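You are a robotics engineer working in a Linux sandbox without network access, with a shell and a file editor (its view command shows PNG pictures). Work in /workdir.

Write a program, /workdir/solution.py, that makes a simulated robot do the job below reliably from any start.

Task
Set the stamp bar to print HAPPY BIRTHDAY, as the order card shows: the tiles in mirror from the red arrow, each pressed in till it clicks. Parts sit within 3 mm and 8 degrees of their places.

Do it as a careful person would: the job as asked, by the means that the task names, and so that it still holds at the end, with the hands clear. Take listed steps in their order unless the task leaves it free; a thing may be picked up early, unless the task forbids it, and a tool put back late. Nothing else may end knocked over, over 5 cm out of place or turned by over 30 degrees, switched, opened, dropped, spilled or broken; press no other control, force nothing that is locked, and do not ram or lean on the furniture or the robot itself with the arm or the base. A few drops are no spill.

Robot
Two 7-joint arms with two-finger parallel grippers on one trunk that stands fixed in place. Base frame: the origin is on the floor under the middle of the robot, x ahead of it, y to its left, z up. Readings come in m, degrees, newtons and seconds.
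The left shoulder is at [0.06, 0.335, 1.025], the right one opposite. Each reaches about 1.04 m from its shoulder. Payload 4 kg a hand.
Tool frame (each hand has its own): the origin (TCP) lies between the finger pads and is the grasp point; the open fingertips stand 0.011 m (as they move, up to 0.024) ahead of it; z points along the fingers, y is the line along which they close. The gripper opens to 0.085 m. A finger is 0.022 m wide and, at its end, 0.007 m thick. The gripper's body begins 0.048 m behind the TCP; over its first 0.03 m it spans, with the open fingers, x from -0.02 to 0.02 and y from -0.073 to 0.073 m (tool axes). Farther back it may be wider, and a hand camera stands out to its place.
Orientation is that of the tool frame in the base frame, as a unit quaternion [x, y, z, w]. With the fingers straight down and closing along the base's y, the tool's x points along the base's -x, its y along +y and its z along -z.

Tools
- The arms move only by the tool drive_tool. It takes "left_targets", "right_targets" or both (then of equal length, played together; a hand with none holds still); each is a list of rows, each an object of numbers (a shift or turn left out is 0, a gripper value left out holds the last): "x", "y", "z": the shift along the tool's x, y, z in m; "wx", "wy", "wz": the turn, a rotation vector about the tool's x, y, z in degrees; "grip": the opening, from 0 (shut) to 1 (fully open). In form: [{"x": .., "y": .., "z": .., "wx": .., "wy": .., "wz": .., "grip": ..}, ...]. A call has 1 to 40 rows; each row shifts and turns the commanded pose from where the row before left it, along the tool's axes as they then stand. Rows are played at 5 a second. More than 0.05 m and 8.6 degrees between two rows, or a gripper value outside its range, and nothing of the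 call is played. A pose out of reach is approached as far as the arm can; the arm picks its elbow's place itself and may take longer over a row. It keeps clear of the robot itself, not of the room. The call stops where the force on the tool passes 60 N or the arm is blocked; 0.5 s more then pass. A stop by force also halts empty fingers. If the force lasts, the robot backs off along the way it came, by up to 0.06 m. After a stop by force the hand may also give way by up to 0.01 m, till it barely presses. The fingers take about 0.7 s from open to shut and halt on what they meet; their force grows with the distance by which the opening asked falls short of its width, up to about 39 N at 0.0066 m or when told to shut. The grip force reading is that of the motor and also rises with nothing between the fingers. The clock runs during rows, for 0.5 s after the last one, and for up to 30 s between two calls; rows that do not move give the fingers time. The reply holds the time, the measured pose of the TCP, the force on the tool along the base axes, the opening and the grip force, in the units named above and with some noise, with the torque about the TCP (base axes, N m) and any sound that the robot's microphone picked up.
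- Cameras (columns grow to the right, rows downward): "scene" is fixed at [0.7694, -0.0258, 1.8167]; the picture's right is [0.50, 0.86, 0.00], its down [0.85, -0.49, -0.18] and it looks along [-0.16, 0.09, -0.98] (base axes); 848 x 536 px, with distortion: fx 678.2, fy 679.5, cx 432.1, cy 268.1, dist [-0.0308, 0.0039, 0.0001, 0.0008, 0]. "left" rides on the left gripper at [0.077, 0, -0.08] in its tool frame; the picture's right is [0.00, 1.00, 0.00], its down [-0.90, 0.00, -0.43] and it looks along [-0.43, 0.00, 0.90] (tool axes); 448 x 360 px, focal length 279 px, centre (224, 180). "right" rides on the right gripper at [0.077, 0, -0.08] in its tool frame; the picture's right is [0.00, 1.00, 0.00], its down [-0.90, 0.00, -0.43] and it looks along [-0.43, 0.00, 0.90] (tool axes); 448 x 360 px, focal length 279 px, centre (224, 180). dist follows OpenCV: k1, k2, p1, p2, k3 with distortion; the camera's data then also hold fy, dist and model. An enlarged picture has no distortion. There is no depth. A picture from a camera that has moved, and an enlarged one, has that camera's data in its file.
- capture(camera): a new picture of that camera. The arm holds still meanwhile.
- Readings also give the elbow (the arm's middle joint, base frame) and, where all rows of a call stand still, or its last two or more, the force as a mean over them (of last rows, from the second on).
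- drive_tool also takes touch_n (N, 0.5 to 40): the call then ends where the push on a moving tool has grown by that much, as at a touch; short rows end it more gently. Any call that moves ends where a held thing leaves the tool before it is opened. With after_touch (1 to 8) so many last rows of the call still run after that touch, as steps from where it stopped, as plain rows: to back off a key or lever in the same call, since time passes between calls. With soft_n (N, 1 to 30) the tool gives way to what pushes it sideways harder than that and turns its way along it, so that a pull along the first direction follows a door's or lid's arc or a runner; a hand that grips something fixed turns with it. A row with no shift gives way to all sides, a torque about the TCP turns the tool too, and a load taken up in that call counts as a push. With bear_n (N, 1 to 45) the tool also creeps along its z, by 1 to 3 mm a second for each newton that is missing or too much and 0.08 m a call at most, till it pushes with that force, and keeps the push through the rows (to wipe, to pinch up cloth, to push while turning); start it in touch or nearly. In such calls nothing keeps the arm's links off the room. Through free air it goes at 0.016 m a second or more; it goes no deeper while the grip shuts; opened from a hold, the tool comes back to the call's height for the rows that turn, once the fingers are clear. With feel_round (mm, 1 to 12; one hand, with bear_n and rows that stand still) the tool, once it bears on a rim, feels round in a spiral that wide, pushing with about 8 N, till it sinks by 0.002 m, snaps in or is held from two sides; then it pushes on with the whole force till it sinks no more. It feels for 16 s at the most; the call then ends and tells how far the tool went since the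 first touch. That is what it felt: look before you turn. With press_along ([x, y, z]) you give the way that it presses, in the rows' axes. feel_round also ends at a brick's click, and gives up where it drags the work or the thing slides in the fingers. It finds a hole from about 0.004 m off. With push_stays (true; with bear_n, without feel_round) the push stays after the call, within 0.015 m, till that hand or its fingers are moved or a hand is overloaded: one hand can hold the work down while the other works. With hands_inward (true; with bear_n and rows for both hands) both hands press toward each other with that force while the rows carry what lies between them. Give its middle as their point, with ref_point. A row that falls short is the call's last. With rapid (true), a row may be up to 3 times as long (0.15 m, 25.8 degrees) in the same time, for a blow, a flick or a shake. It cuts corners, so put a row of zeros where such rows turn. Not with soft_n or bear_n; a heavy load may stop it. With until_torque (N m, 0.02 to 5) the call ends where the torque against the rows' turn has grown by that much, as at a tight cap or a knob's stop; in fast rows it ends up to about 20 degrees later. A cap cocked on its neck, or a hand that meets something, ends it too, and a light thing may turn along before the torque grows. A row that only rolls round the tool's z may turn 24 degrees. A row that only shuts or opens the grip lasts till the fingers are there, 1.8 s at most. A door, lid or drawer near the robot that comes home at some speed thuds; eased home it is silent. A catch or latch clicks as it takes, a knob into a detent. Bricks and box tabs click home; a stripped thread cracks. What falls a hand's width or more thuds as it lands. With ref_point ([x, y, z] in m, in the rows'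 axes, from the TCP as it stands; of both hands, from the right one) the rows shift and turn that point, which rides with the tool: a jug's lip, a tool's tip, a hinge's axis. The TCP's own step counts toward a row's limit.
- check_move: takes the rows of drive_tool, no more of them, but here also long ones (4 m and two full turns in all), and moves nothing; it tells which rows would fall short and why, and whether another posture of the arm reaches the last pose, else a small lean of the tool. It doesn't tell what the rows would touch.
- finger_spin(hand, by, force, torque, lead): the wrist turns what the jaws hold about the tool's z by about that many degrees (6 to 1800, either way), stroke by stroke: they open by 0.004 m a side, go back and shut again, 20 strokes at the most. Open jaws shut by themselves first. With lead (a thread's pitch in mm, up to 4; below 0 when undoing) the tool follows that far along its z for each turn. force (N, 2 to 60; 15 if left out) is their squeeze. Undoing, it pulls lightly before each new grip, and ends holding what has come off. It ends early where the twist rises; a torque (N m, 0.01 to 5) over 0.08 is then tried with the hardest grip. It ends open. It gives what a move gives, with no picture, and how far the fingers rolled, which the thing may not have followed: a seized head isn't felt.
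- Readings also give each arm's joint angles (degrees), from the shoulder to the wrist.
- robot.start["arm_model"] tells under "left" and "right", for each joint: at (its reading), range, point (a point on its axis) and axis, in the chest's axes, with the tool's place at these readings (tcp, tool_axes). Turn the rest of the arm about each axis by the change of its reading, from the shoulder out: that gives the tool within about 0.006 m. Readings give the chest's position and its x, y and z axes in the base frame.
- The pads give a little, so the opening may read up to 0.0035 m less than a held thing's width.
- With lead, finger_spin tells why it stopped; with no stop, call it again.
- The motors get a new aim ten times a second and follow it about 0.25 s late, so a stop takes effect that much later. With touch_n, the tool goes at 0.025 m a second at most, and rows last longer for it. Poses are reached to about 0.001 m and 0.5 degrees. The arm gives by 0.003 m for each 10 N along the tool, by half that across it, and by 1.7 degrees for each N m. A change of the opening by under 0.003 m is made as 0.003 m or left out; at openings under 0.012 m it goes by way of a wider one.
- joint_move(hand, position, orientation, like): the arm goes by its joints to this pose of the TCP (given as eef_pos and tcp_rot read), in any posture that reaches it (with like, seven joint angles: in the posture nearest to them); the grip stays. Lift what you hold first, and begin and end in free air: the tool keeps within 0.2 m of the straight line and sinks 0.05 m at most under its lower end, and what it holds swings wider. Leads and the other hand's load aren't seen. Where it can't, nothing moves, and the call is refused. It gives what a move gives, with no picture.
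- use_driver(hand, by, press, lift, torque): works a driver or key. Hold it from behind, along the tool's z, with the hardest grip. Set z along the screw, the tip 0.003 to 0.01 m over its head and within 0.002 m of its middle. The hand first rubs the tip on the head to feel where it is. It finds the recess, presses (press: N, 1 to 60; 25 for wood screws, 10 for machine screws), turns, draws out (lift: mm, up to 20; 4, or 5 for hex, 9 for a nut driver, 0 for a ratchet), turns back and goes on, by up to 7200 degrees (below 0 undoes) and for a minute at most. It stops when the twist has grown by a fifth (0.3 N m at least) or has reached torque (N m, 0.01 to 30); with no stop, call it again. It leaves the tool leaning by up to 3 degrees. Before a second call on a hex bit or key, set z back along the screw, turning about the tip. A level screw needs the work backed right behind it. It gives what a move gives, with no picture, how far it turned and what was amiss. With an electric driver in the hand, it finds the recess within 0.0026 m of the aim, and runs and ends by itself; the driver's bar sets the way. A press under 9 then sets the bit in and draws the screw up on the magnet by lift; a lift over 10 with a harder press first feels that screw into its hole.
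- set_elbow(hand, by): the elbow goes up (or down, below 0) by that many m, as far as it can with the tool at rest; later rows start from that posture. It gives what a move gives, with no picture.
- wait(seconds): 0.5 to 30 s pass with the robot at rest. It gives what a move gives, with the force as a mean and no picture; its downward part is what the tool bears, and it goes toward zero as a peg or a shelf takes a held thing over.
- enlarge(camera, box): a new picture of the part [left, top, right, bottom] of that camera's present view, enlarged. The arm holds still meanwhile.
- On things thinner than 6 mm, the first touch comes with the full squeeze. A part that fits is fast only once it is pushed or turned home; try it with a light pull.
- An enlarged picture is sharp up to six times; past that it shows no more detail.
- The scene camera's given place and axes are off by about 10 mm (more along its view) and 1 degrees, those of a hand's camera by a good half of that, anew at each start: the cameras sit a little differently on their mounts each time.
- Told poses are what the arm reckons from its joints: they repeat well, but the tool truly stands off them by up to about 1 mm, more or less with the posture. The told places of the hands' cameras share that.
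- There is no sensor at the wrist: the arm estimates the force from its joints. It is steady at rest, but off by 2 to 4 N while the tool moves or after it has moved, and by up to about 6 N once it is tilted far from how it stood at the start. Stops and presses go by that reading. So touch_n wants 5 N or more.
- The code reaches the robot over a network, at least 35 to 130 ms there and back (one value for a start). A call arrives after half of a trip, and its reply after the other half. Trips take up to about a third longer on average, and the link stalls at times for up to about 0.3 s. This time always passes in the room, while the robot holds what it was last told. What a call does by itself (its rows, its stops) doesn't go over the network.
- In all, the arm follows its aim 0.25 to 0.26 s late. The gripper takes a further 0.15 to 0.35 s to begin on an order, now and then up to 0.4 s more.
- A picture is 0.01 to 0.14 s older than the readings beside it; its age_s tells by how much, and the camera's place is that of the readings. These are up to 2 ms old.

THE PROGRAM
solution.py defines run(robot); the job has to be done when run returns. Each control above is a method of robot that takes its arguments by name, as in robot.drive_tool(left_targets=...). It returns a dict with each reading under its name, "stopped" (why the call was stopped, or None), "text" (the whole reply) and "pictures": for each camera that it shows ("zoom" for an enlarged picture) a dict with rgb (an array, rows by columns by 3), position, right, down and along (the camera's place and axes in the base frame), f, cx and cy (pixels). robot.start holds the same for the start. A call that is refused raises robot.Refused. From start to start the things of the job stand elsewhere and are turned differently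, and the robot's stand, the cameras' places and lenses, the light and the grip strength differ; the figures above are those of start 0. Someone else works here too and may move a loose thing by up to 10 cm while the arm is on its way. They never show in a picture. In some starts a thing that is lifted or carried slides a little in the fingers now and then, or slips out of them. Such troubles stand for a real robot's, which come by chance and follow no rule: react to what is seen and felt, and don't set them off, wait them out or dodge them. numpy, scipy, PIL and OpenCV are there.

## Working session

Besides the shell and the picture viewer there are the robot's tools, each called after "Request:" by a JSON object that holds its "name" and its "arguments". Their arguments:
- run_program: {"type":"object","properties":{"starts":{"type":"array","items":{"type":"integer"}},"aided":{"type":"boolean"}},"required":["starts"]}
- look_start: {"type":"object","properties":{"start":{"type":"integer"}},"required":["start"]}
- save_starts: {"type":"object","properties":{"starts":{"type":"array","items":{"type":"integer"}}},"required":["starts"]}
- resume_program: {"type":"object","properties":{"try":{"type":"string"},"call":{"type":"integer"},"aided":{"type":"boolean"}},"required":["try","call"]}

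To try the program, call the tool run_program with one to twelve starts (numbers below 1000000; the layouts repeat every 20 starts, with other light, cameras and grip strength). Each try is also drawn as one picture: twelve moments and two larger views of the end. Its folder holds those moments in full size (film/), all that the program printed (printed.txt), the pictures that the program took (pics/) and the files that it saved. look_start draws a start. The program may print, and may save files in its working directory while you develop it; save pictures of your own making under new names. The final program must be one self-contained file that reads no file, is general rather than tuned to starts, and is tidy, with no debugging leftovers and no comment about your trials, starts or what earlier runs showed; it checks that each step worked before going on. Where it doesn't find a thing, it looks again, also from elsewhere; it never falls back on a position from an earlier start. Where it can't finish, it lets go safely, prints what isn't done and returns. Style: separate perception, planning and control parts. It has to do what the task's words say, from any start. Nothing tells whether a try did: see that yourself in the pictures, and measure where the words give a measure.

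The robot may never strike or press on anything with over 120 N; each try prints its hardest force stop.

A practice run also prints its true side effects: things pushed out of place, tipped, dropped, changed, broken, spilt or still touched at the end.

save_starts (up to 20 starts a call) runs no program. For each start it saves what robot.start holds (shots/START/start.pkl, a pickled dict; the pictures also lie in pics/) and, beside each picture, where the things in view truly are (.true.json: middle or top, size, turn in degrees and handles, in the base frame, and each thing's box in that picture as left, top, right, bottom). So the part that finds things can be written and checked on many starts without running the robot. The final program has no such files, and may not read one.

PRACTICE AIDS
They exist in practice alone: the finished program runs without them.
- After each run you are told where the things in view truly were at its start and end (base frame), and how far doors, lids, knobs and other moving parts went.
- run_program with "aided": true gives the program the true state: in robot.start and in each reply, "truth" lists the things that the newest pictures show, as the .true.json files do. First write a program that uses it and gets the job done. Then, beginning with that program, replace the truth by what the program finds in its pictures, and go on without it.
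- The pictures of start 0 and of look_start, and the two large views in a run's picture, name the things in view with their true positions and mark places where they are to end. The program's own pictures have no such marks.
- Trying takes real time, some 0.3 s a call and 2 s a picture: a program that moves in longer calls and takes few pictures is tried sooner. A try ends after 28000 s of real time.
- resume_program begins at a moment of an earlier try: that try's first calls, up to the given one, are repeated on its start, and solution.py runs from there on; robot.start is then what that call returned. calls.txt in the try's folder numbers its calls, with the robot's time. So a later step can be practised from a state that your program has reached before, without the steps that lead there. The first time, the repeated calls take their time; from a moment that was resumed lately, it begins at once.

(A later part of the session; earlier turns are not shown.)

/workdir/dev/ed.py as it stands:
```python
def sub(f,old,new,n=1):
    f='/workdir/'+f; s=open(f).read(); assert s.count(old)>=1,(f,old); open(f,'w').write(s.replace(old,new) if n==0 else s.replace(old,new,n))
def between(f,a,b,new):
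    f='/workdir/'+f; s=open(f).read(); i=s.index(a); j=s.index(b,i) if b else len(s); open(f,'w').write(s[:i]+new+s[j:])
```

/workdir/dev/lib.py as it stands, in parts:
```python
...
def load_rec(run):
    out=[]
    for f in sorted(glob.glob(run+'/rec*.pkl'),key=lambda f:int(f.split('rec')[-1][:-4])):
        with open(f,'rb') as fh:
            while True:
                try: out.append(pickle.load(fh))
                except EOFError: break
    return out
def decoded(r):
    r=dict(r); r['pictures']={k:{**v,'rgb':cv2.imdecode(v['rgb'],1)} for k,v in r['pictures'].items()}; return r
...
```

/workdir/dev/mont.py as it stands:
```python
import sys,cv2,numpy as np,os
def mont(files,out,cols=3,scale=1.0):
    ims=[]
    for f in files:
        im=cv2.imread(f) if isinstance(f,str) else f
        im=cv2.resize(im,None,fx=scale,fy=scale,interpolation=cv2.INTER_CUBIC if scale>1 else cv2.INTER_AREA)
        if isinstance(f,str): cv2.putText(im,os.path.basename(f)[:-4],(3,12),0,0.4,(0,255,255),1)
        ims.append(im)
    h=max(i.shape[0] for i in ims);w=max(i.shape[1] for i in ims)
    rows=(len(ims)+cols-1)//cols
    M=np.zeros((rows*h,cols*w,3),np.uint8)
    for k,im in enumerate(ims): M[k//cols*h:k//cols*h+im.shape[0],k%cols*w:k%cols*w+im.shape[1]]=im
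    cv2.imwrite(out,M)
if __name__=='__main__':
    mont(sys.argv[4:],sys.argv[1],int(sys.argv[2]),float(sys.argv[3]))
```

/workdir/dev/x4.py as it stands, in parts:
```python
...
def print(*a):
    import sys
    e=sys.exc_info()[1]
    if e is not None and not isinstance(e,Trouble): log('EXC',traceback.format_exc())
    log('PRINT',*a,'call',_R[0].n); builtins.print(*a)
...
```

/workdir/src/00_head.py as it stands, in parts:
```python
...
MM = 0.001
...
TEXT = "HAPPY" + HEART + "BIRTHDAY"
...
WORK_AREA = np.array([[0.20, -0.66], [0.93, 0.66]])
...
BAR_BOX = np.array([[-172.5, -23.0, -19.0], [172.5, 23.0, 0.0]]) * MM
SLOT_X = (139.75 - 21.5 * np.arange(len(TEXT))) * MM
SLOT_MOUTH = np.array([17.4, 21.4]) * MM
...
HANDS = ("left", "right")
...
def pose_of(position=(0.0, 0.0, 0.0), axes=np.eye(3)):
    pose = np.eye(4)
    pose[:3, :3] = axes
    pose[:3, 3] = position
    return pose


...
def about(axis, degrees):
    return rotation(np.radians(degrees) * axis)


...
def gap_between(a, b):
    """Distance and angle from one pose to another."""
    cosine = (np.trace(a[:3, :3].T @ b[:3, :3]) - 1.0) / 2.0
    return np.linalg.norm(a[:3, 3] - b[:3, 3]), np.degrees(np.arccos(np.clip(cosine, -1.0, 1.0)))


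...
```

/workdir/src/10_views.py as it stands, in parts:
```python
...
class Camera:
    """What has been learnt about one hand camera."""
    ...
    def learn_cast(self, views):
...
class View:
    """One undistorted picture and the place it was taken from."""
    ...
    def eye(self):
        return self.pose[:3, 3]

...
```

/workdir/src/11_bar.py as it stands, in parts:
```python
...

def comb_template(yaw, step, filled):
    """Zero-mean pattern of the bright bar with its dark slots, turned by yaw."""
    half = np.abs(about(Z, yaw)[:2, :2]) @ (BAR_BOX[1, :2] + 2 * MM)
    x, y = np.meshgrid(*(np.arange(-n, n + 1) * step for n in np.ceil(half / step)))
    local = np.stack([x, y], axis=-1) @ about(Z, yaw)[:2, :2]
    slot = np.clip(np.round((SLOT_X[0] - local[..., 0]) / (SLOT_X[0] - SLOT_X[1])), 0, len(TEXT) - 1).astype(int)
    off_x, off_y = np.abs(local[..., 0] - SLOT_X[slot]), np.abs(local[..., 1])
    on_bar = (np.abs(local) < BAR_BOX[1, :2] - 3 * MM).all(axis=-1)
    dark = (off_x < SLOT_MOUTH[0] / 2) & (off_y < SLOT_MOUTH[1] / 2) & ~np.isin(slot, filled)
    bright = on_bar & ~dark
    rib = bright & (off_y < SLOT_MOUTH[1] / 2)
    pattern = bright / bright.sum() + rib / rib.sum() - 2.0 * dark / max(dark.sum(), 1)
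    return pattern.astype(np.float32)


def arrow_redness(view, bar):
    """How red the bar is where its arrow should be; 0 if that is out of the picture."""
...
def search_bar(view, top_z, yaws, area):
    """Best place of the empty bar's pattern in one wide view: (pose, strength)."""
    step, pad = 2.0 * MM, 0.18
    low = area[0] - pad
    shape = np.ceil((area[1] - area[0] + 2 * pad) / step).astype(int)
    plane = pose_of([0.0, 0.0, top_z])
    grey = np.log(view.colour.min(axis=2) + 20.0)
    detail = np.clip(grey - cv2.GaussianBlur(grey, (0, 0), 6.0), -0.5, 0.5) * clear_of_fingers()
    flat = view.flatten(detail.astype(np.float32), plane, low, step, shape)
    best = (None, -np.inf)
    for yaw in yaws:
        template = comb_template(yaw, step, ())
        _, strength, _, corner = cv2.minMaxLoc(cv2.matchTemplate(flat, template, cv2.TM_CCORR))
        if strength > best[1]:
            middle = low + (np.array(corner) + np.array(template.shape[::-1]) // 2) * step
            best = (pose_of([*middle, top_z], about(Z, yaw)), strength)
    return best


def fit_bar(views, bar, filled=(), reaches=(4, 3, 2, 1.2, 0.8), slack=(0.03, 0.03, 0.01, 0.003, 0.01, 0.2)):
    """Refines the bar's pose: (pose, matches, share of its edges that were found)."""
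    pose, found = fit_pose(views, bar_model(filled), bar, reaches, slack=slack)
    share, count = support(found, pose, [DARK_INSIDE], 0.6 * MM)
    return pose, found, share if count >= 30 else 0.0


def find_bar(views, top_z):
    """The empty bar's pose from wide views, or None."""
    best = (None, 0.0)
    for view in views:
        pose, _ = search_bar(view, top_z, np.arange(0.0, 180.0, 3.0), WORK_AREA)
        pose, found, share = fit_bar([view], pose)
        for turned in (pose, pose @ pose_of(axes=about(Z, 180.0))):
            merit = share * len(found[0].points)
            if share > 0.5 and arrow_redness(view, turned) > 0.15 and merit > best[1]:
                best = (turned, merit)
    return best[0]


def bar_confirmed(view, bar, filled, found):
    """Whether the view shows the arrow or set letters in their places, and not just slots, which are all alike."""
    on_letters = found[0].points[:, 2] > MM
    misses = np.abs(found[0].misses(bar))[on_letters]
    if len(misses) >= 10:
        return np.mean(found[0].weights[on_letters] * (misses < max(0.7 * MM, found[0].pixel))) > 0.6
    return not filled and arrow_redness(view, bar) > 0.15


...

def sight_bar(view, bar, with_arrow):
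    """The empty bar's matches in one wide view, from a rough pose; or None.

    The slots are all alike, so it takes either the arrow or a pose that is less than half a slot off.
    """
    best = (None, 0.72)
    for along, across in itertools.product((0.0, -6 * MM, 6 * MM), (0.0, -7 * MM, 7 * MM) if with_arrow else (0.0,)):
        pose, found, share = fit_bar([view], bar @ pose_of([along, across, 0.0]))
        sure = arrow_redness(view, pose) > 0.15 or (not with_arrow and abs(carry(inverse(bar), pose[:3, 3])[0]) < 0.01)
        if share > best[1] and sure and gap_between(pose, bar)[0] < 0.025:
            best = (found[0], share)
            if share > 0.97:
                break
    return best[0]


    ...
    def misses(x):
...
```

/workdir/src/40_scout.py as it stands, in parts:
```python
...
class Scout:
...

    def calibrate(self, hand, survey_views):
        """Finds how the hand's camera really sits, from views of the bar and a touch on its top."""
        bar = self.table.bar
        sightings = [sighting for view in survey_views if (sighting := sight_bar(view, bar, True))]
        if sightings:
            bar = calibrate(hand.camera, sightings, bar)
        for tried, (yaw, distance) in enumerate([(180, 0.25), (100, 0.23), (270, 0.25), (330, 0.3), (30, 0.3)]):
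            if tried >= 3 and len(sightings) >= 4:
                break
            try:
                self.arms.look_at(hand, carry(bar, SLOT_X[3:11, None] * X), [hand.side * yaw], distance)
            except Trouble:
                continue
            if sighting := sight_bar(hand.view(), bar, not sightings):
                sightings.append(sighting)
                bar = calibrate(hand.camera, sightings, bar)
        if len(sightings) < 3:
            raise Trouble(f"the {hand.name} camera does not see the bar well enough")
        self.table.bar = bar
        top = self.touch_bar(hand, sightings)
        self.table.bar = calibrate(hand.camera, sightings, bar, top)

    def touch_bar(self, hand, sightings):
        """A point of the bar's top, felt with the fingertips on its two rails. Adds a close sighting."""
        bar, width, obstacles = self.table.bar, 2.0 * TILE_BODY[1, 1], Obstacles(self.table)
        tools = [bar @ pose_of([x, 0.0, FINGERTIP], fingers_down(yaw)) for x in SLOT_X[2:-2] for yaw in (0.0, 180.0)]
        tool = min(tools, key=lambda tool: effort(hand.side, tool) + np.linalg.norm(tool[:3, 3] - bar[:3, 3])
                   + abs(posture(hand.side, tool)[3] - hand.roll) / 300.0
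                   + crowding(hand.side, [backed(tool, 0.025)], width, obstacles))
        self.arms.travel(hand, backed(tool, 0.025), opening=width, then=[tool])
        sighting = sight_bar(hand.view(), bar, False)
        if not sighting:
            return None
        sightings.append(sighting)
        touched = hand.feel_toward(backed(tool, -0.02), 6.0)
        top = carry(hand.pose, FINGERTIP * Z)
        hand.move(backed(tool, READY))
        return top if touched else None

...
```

View /workdir/dev/m.png

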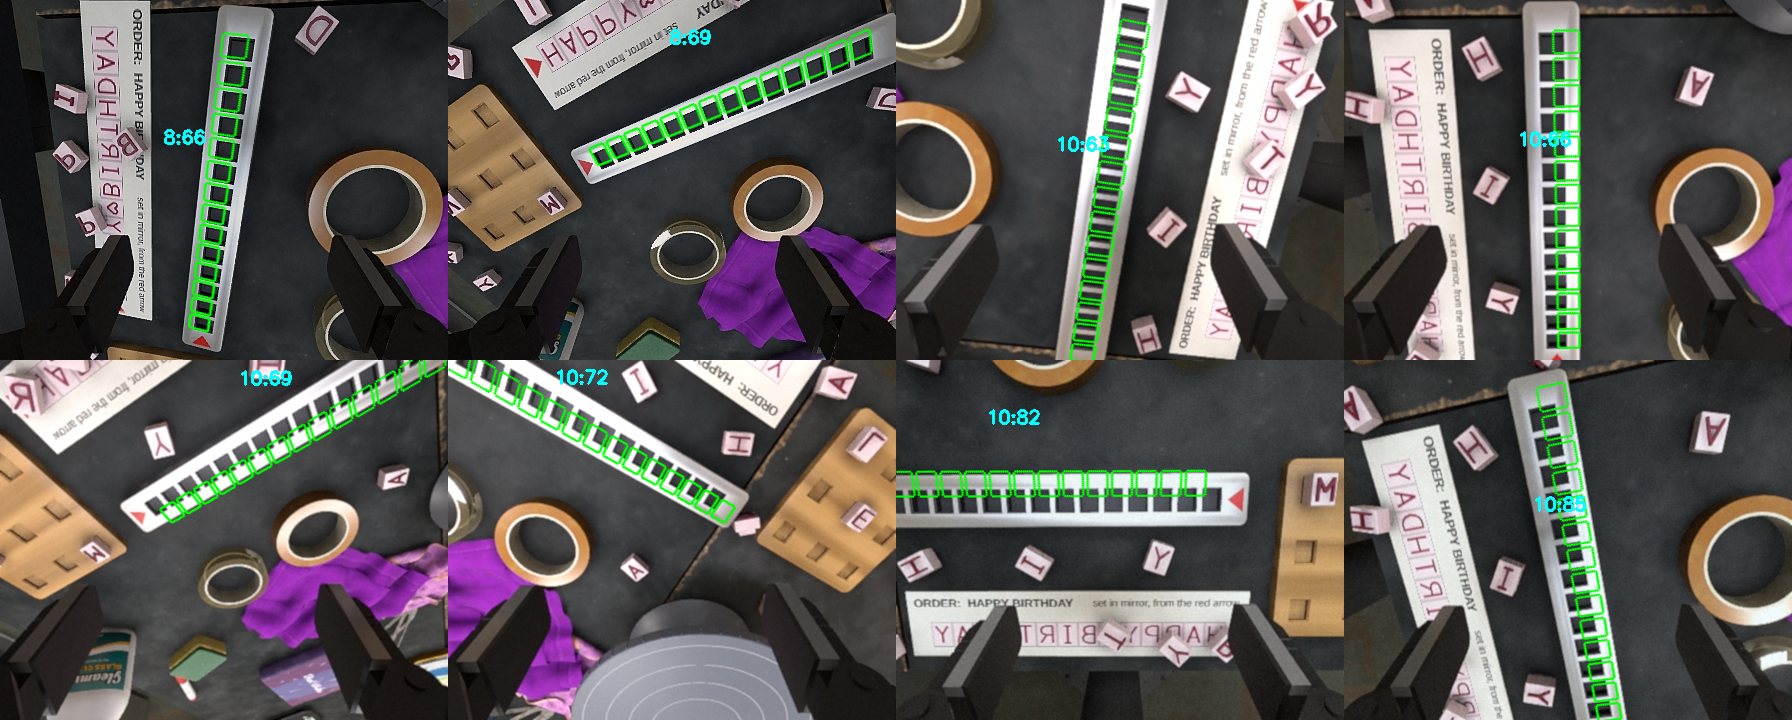

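```bash
cd /workdir; python - <<'E'
exec(open('/workdir/dev/ed.py').read())
B='src/11_bar.py'
sub(B,'''    best = (None, -np.inf)
    for yaw in yaws:
        template = comb_template(yaw, step, ())
        _, strength, _, corner = cv2.minMaxLoc(cv2.matchTemplate(flat, template, cv2.TM_CCORR))
        if strength > best[1]:
            middle = low + (np.array(corner) + np.array(template.shape[::-1]) // 2) * step
            best = (pose_of([*middle, top_z], about(Z, yaw)), strength)
    return best
''','''    best, rim = (None, -np.inf), round(pad / step)
    for yaw in yaws:
        response = cv2.filter2D(flat, -1, comb_template(yaw, step), borderType=cv2.BORDER_CONSTANT)
        _, strength, _, cell = cv2.minMaxLoc(response[rim:-rim, rim:-rim])
        if strength > best[1]:
            best = (pose_of([*(area[0] + np.array(cell) * step), top_z], about(Z, yaw)), strength)
    return best[0]
''')
sub(B,'''"""Best place of the empty bar's pattern in one wide view: (pose, strength)."""''','''"""The pose, with its middle in the area, at which the empty bar's pattern best fits a wide view."""''')
sub(B,'def comb_template(yaw, step, filled):','def comb_template(yaw, step):')
sub(B,' & ~np.isin(slot, filled)','')
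sub(B,'max(dark.sum(), 1)','dark.sum()')
between(B,'def find_bar(views','def bar_confirmed','''def fit_empty_bar(view, rough):
    """Like fit_bar, from a pose that may be whole slots off; None unless an end of the row settles that."""
    rough, _, _ = fit_bar([view], rough)
    fits = [fit_bar([view], rough @ pose_of(k * SLOT_PITCH * X), reaches=(2, 1.2, 0.8)) for k in range(-2, 3)]
    merits = np.array([(share - 0.5) * len(found[0].points) for _, found, share in fits])
    second, first = np.argsort(merits)[-2:]
    return fits[first] if fits[first][2] > 0.7 and merits[first] > merits[second] + 5.0 else None


def find_bar(views, top_z):
    """The empty bar's pose from wide views, or None."""
    best = (None, 0.0)
    for view in views:
        if fit := fit_empty_bar(view, search_bar(view, top_z, np.arange(0.0, 180.0, 3.0), WORK_AREA)):
            pose, found, share = fit
            for turned in (pose, pose @ pose_of(axes=about(Z, 180.0))):
                if arrow_redness(view, turned) > 0.15 and share * len(found[0].points) > best[1]:
                    best = (turned, share * len(found[0].points))
    return best[0]


''')
between(B,'def sight_bar(','def calibrate(','''def sight_bar(view, bar):
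    """The empty bar's matches in one wide view, from a pose that is right to a few centimetres; or None."""
    yaws = np.degrees(np.arctan2(bar[1, 0], bar[0, 0])) + np.arange(-4.0, 5.0, 2.0)
    fit = fit_empty_bar(view, search_bar(view, bar[2, 3], yaws, bar[:2, 3] + [[-0.04], [0.04]]))
    return fit[1][0] if fit else None


''')
sub('src/00_head.py','SLOT_X = (139.75 - 21.5 * np.arange(len(TEXT))) * MM','SLOT_PITCH = 21.5 * MM\nSLOT_X = SLOT_PITCH * ((len(TEXT) - 1) / 2.0 - np.arange(len(TEXT)))')
sub(B,'(SLOT_X[0] - SLOT_X[1])','SLOT_PITCH')
K='src/40_scout.py'
sub(K,'sight_bar(view, bar, True)','sight_bar(view, bar)')
sub(K,'sight_bar(hand.view(), bar, not sightings)','sight_bar(hand.view(), bar)')
sub(K,'''        sighting = sight_bar(hand.view(), bar, False)
        if not sighting:
            return None
        sightings.append(sighting)
''','''        pose, found, share = fit_bar([hand.view()], bar)
        if share < 0.72 or gap_between(pose, bar)[0] > 6 * MM:
            return None
        sightings += found
''')
E
cat > dev/t.py <<'E'
from lib import *
for run in sorted(glob.glob('/workdir/runs/01[01]_*')):
    rec=load_rec(run)[:110]; cams={h:Camera() for h in HANDS}; V=[]
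    for n,(name,kw,r) in enumerate(rec):
        if name=='enlarge':
            v=View(decoded(r)['pictures']['zoom'],cams[kw['camera']]); v.hand=kw['camera']; v.n=n
            if v.f<300: V.append(v)
    truth=[t for r in rec[:60] for t in (r[2].get('truth') or []) if t['name']=='stamp bar'][0]
    scan=[v for k,v in enumerate(V[:36]) if k%6>=4]
    for h in HANDS: cams[h].learn_cast([v for v in scan if v.hand==h])
    bar=find_bar([v for v in scan if abs(v.eye[1])<.3],.779); out=[]
    for h in HANDS:
        vs=[v for v in scan+V[36:] if v.hand==h and v.n<100]; s=[sight_bar(v,bar) for v in vs]
        pat=''.join('x' if x else '.' for x in s); s=[x for x in s if x]
        bar=calibrate(cams[h],s,bar)
        out.append(f"{pat} {((bar[:3,3]-truth['centre'])*1000-[0,0,9.5]).round(1)} {max(np.abs(m.misses(bar)).mean() for m in s)*1000:.2f}")
    print(run[-11:],' | '.join(out))
E
cd dev; python t.py
```

```text
/010_start0 ..xx.xxxx. [0.4 0.3 1. ] 0.39 | ..xx..xxxx [ 0.9 -0.3  2.7] 0.37
/010_start1 xxxx.xxxx. [-0.7 -0.7  2.2] 22.52 | ..x..xxxxxx. [-0.  -0.1  0.9] 0.25
/010_start3 xxxx.xxxx. [0.  0.4 2.6] 0.70 | ..x..xx.x. [ 0.8  0.1 -0. ] 0.79
/010_start6 ..x...x...x. [-0.8  0.7  0.1] 0.81 | ..x..x.xx. [  1.9 -11.   14.6] 2.62
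011_start10 ..x.xxxxxxx. [0.9 0.5 1.8] 7.99 | ..xxxxxxxxx [0.1 0.3 1.2] 0.77
/011_start2 ..x..xxxxxx. [-0.2 -0.4 -0.7] 0.55 | ..x..xxxxx [-0.8 -0.1  2.1] 0.23
/011_start3 xxxx.xxxx. [0.1 0.4 2.8] 0.60 | ..x..xx.x. [ 0.9  0.  -0.1] 0.76
/011_start4 .x.x..xxxx. [ -6.9 -10.3  -9.9] 20.57 | xxxx....x. [ 1.9 -0.7  2.6] 10.54
/011_start5 xxx..xxxx. [-0.3  0.1  2.3] 0.31 | xxx..xxxxx [-0.1 -0.4  0.4] 0.38
/011_start7 .x...xxx.x. [ 4.8 13.   0. ] 14.36 | xxxx.xxxx. [ 3.4 -9.7 27.4] 2.96
/011_start8 .xx...xxxxx [ 1.7 -0.3  0.1] 0.83 | xxxx.x [  2.4 -10.1   1.4] 21.91
/011_start9 ..xxxxxxx. [-0.7  0.8  0. ] 0.31 | ..xx..xxxx [-0.9  0.8  0.8] 0.27
```

```bash
cd /workdir; ls; ls runs | tail -30; wc -l src/*.py; cat dev/t.py
```

```text
dev
pics
runs
shots
solution.py
src
start0
002_start0
003_start0
004_start0
005_start17
005_start3
006_start0
007_start0
008_start0
009_start0
010_start0
010_start1
010_start3
010_start6
011_start10
011_start2
011_start3
011_start4
011_start5
011_start7
011_start8
011_start9
   166 src/00_head.py
   246 src/10_views.py
   161 src/11_bar.py
   466 src/12_tiles.py
    65 src/13_cloud.py
    89 src/14_table.py
   159 src/20_arm.py
   280 src/21_grasps.py
   200 src/30_control.py
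   247 src/40_scout.py
   285 src/41_setter.py
  2364 total
from lib import *
for run in sorted(glob.glob('/workdir/runs/01[01]_*')):
    rec=load_rec(run)[:110]; cams={h:Camera() for h in HANDS}; V=[]
    for n,(name,kw,r) in enumerate(rec):
        if name=='enlarge':
            v=View(decoded(r)['pictures']['zoom'],cams[kw['camera']]); v.hand=kw['camera']; v.n=n
            if v.f<300: V.append(v)
    truth=[t for r in rec[:60] for t in (r[2].get('truth') or []) if t['name']=='stamp bar'][0]
    scan=[v for k,v in enumerate(V[:36]) if k%6>=4]
    for h in HANDS: cams[h].learn_cast([v for v in scan if v.hand==h])
    bar=find_bar([v for v in scan if abs(v.eye[1])<.3],.779); out=[]
    for h in HANDS:
        vs=[v for v in scan+V[36:] if v.hand==h and v.n<100]; s=[sight_bar(v,bar) for v in vs]
        pat=''.join('x' if x else '.' for x in s); s=[x for x in s if x]
        bar=calibrate(cams[h],s,bar)
        out.append(f"{pat} {((bar[:3,3]-truth['centre'])*1000-[0,0,9.5]).round(1)} {max(np.abs(m.misses(bar)).mean() for m in s)*1000:.2f}")
    print(run[-11:],' | '.join(out))
```

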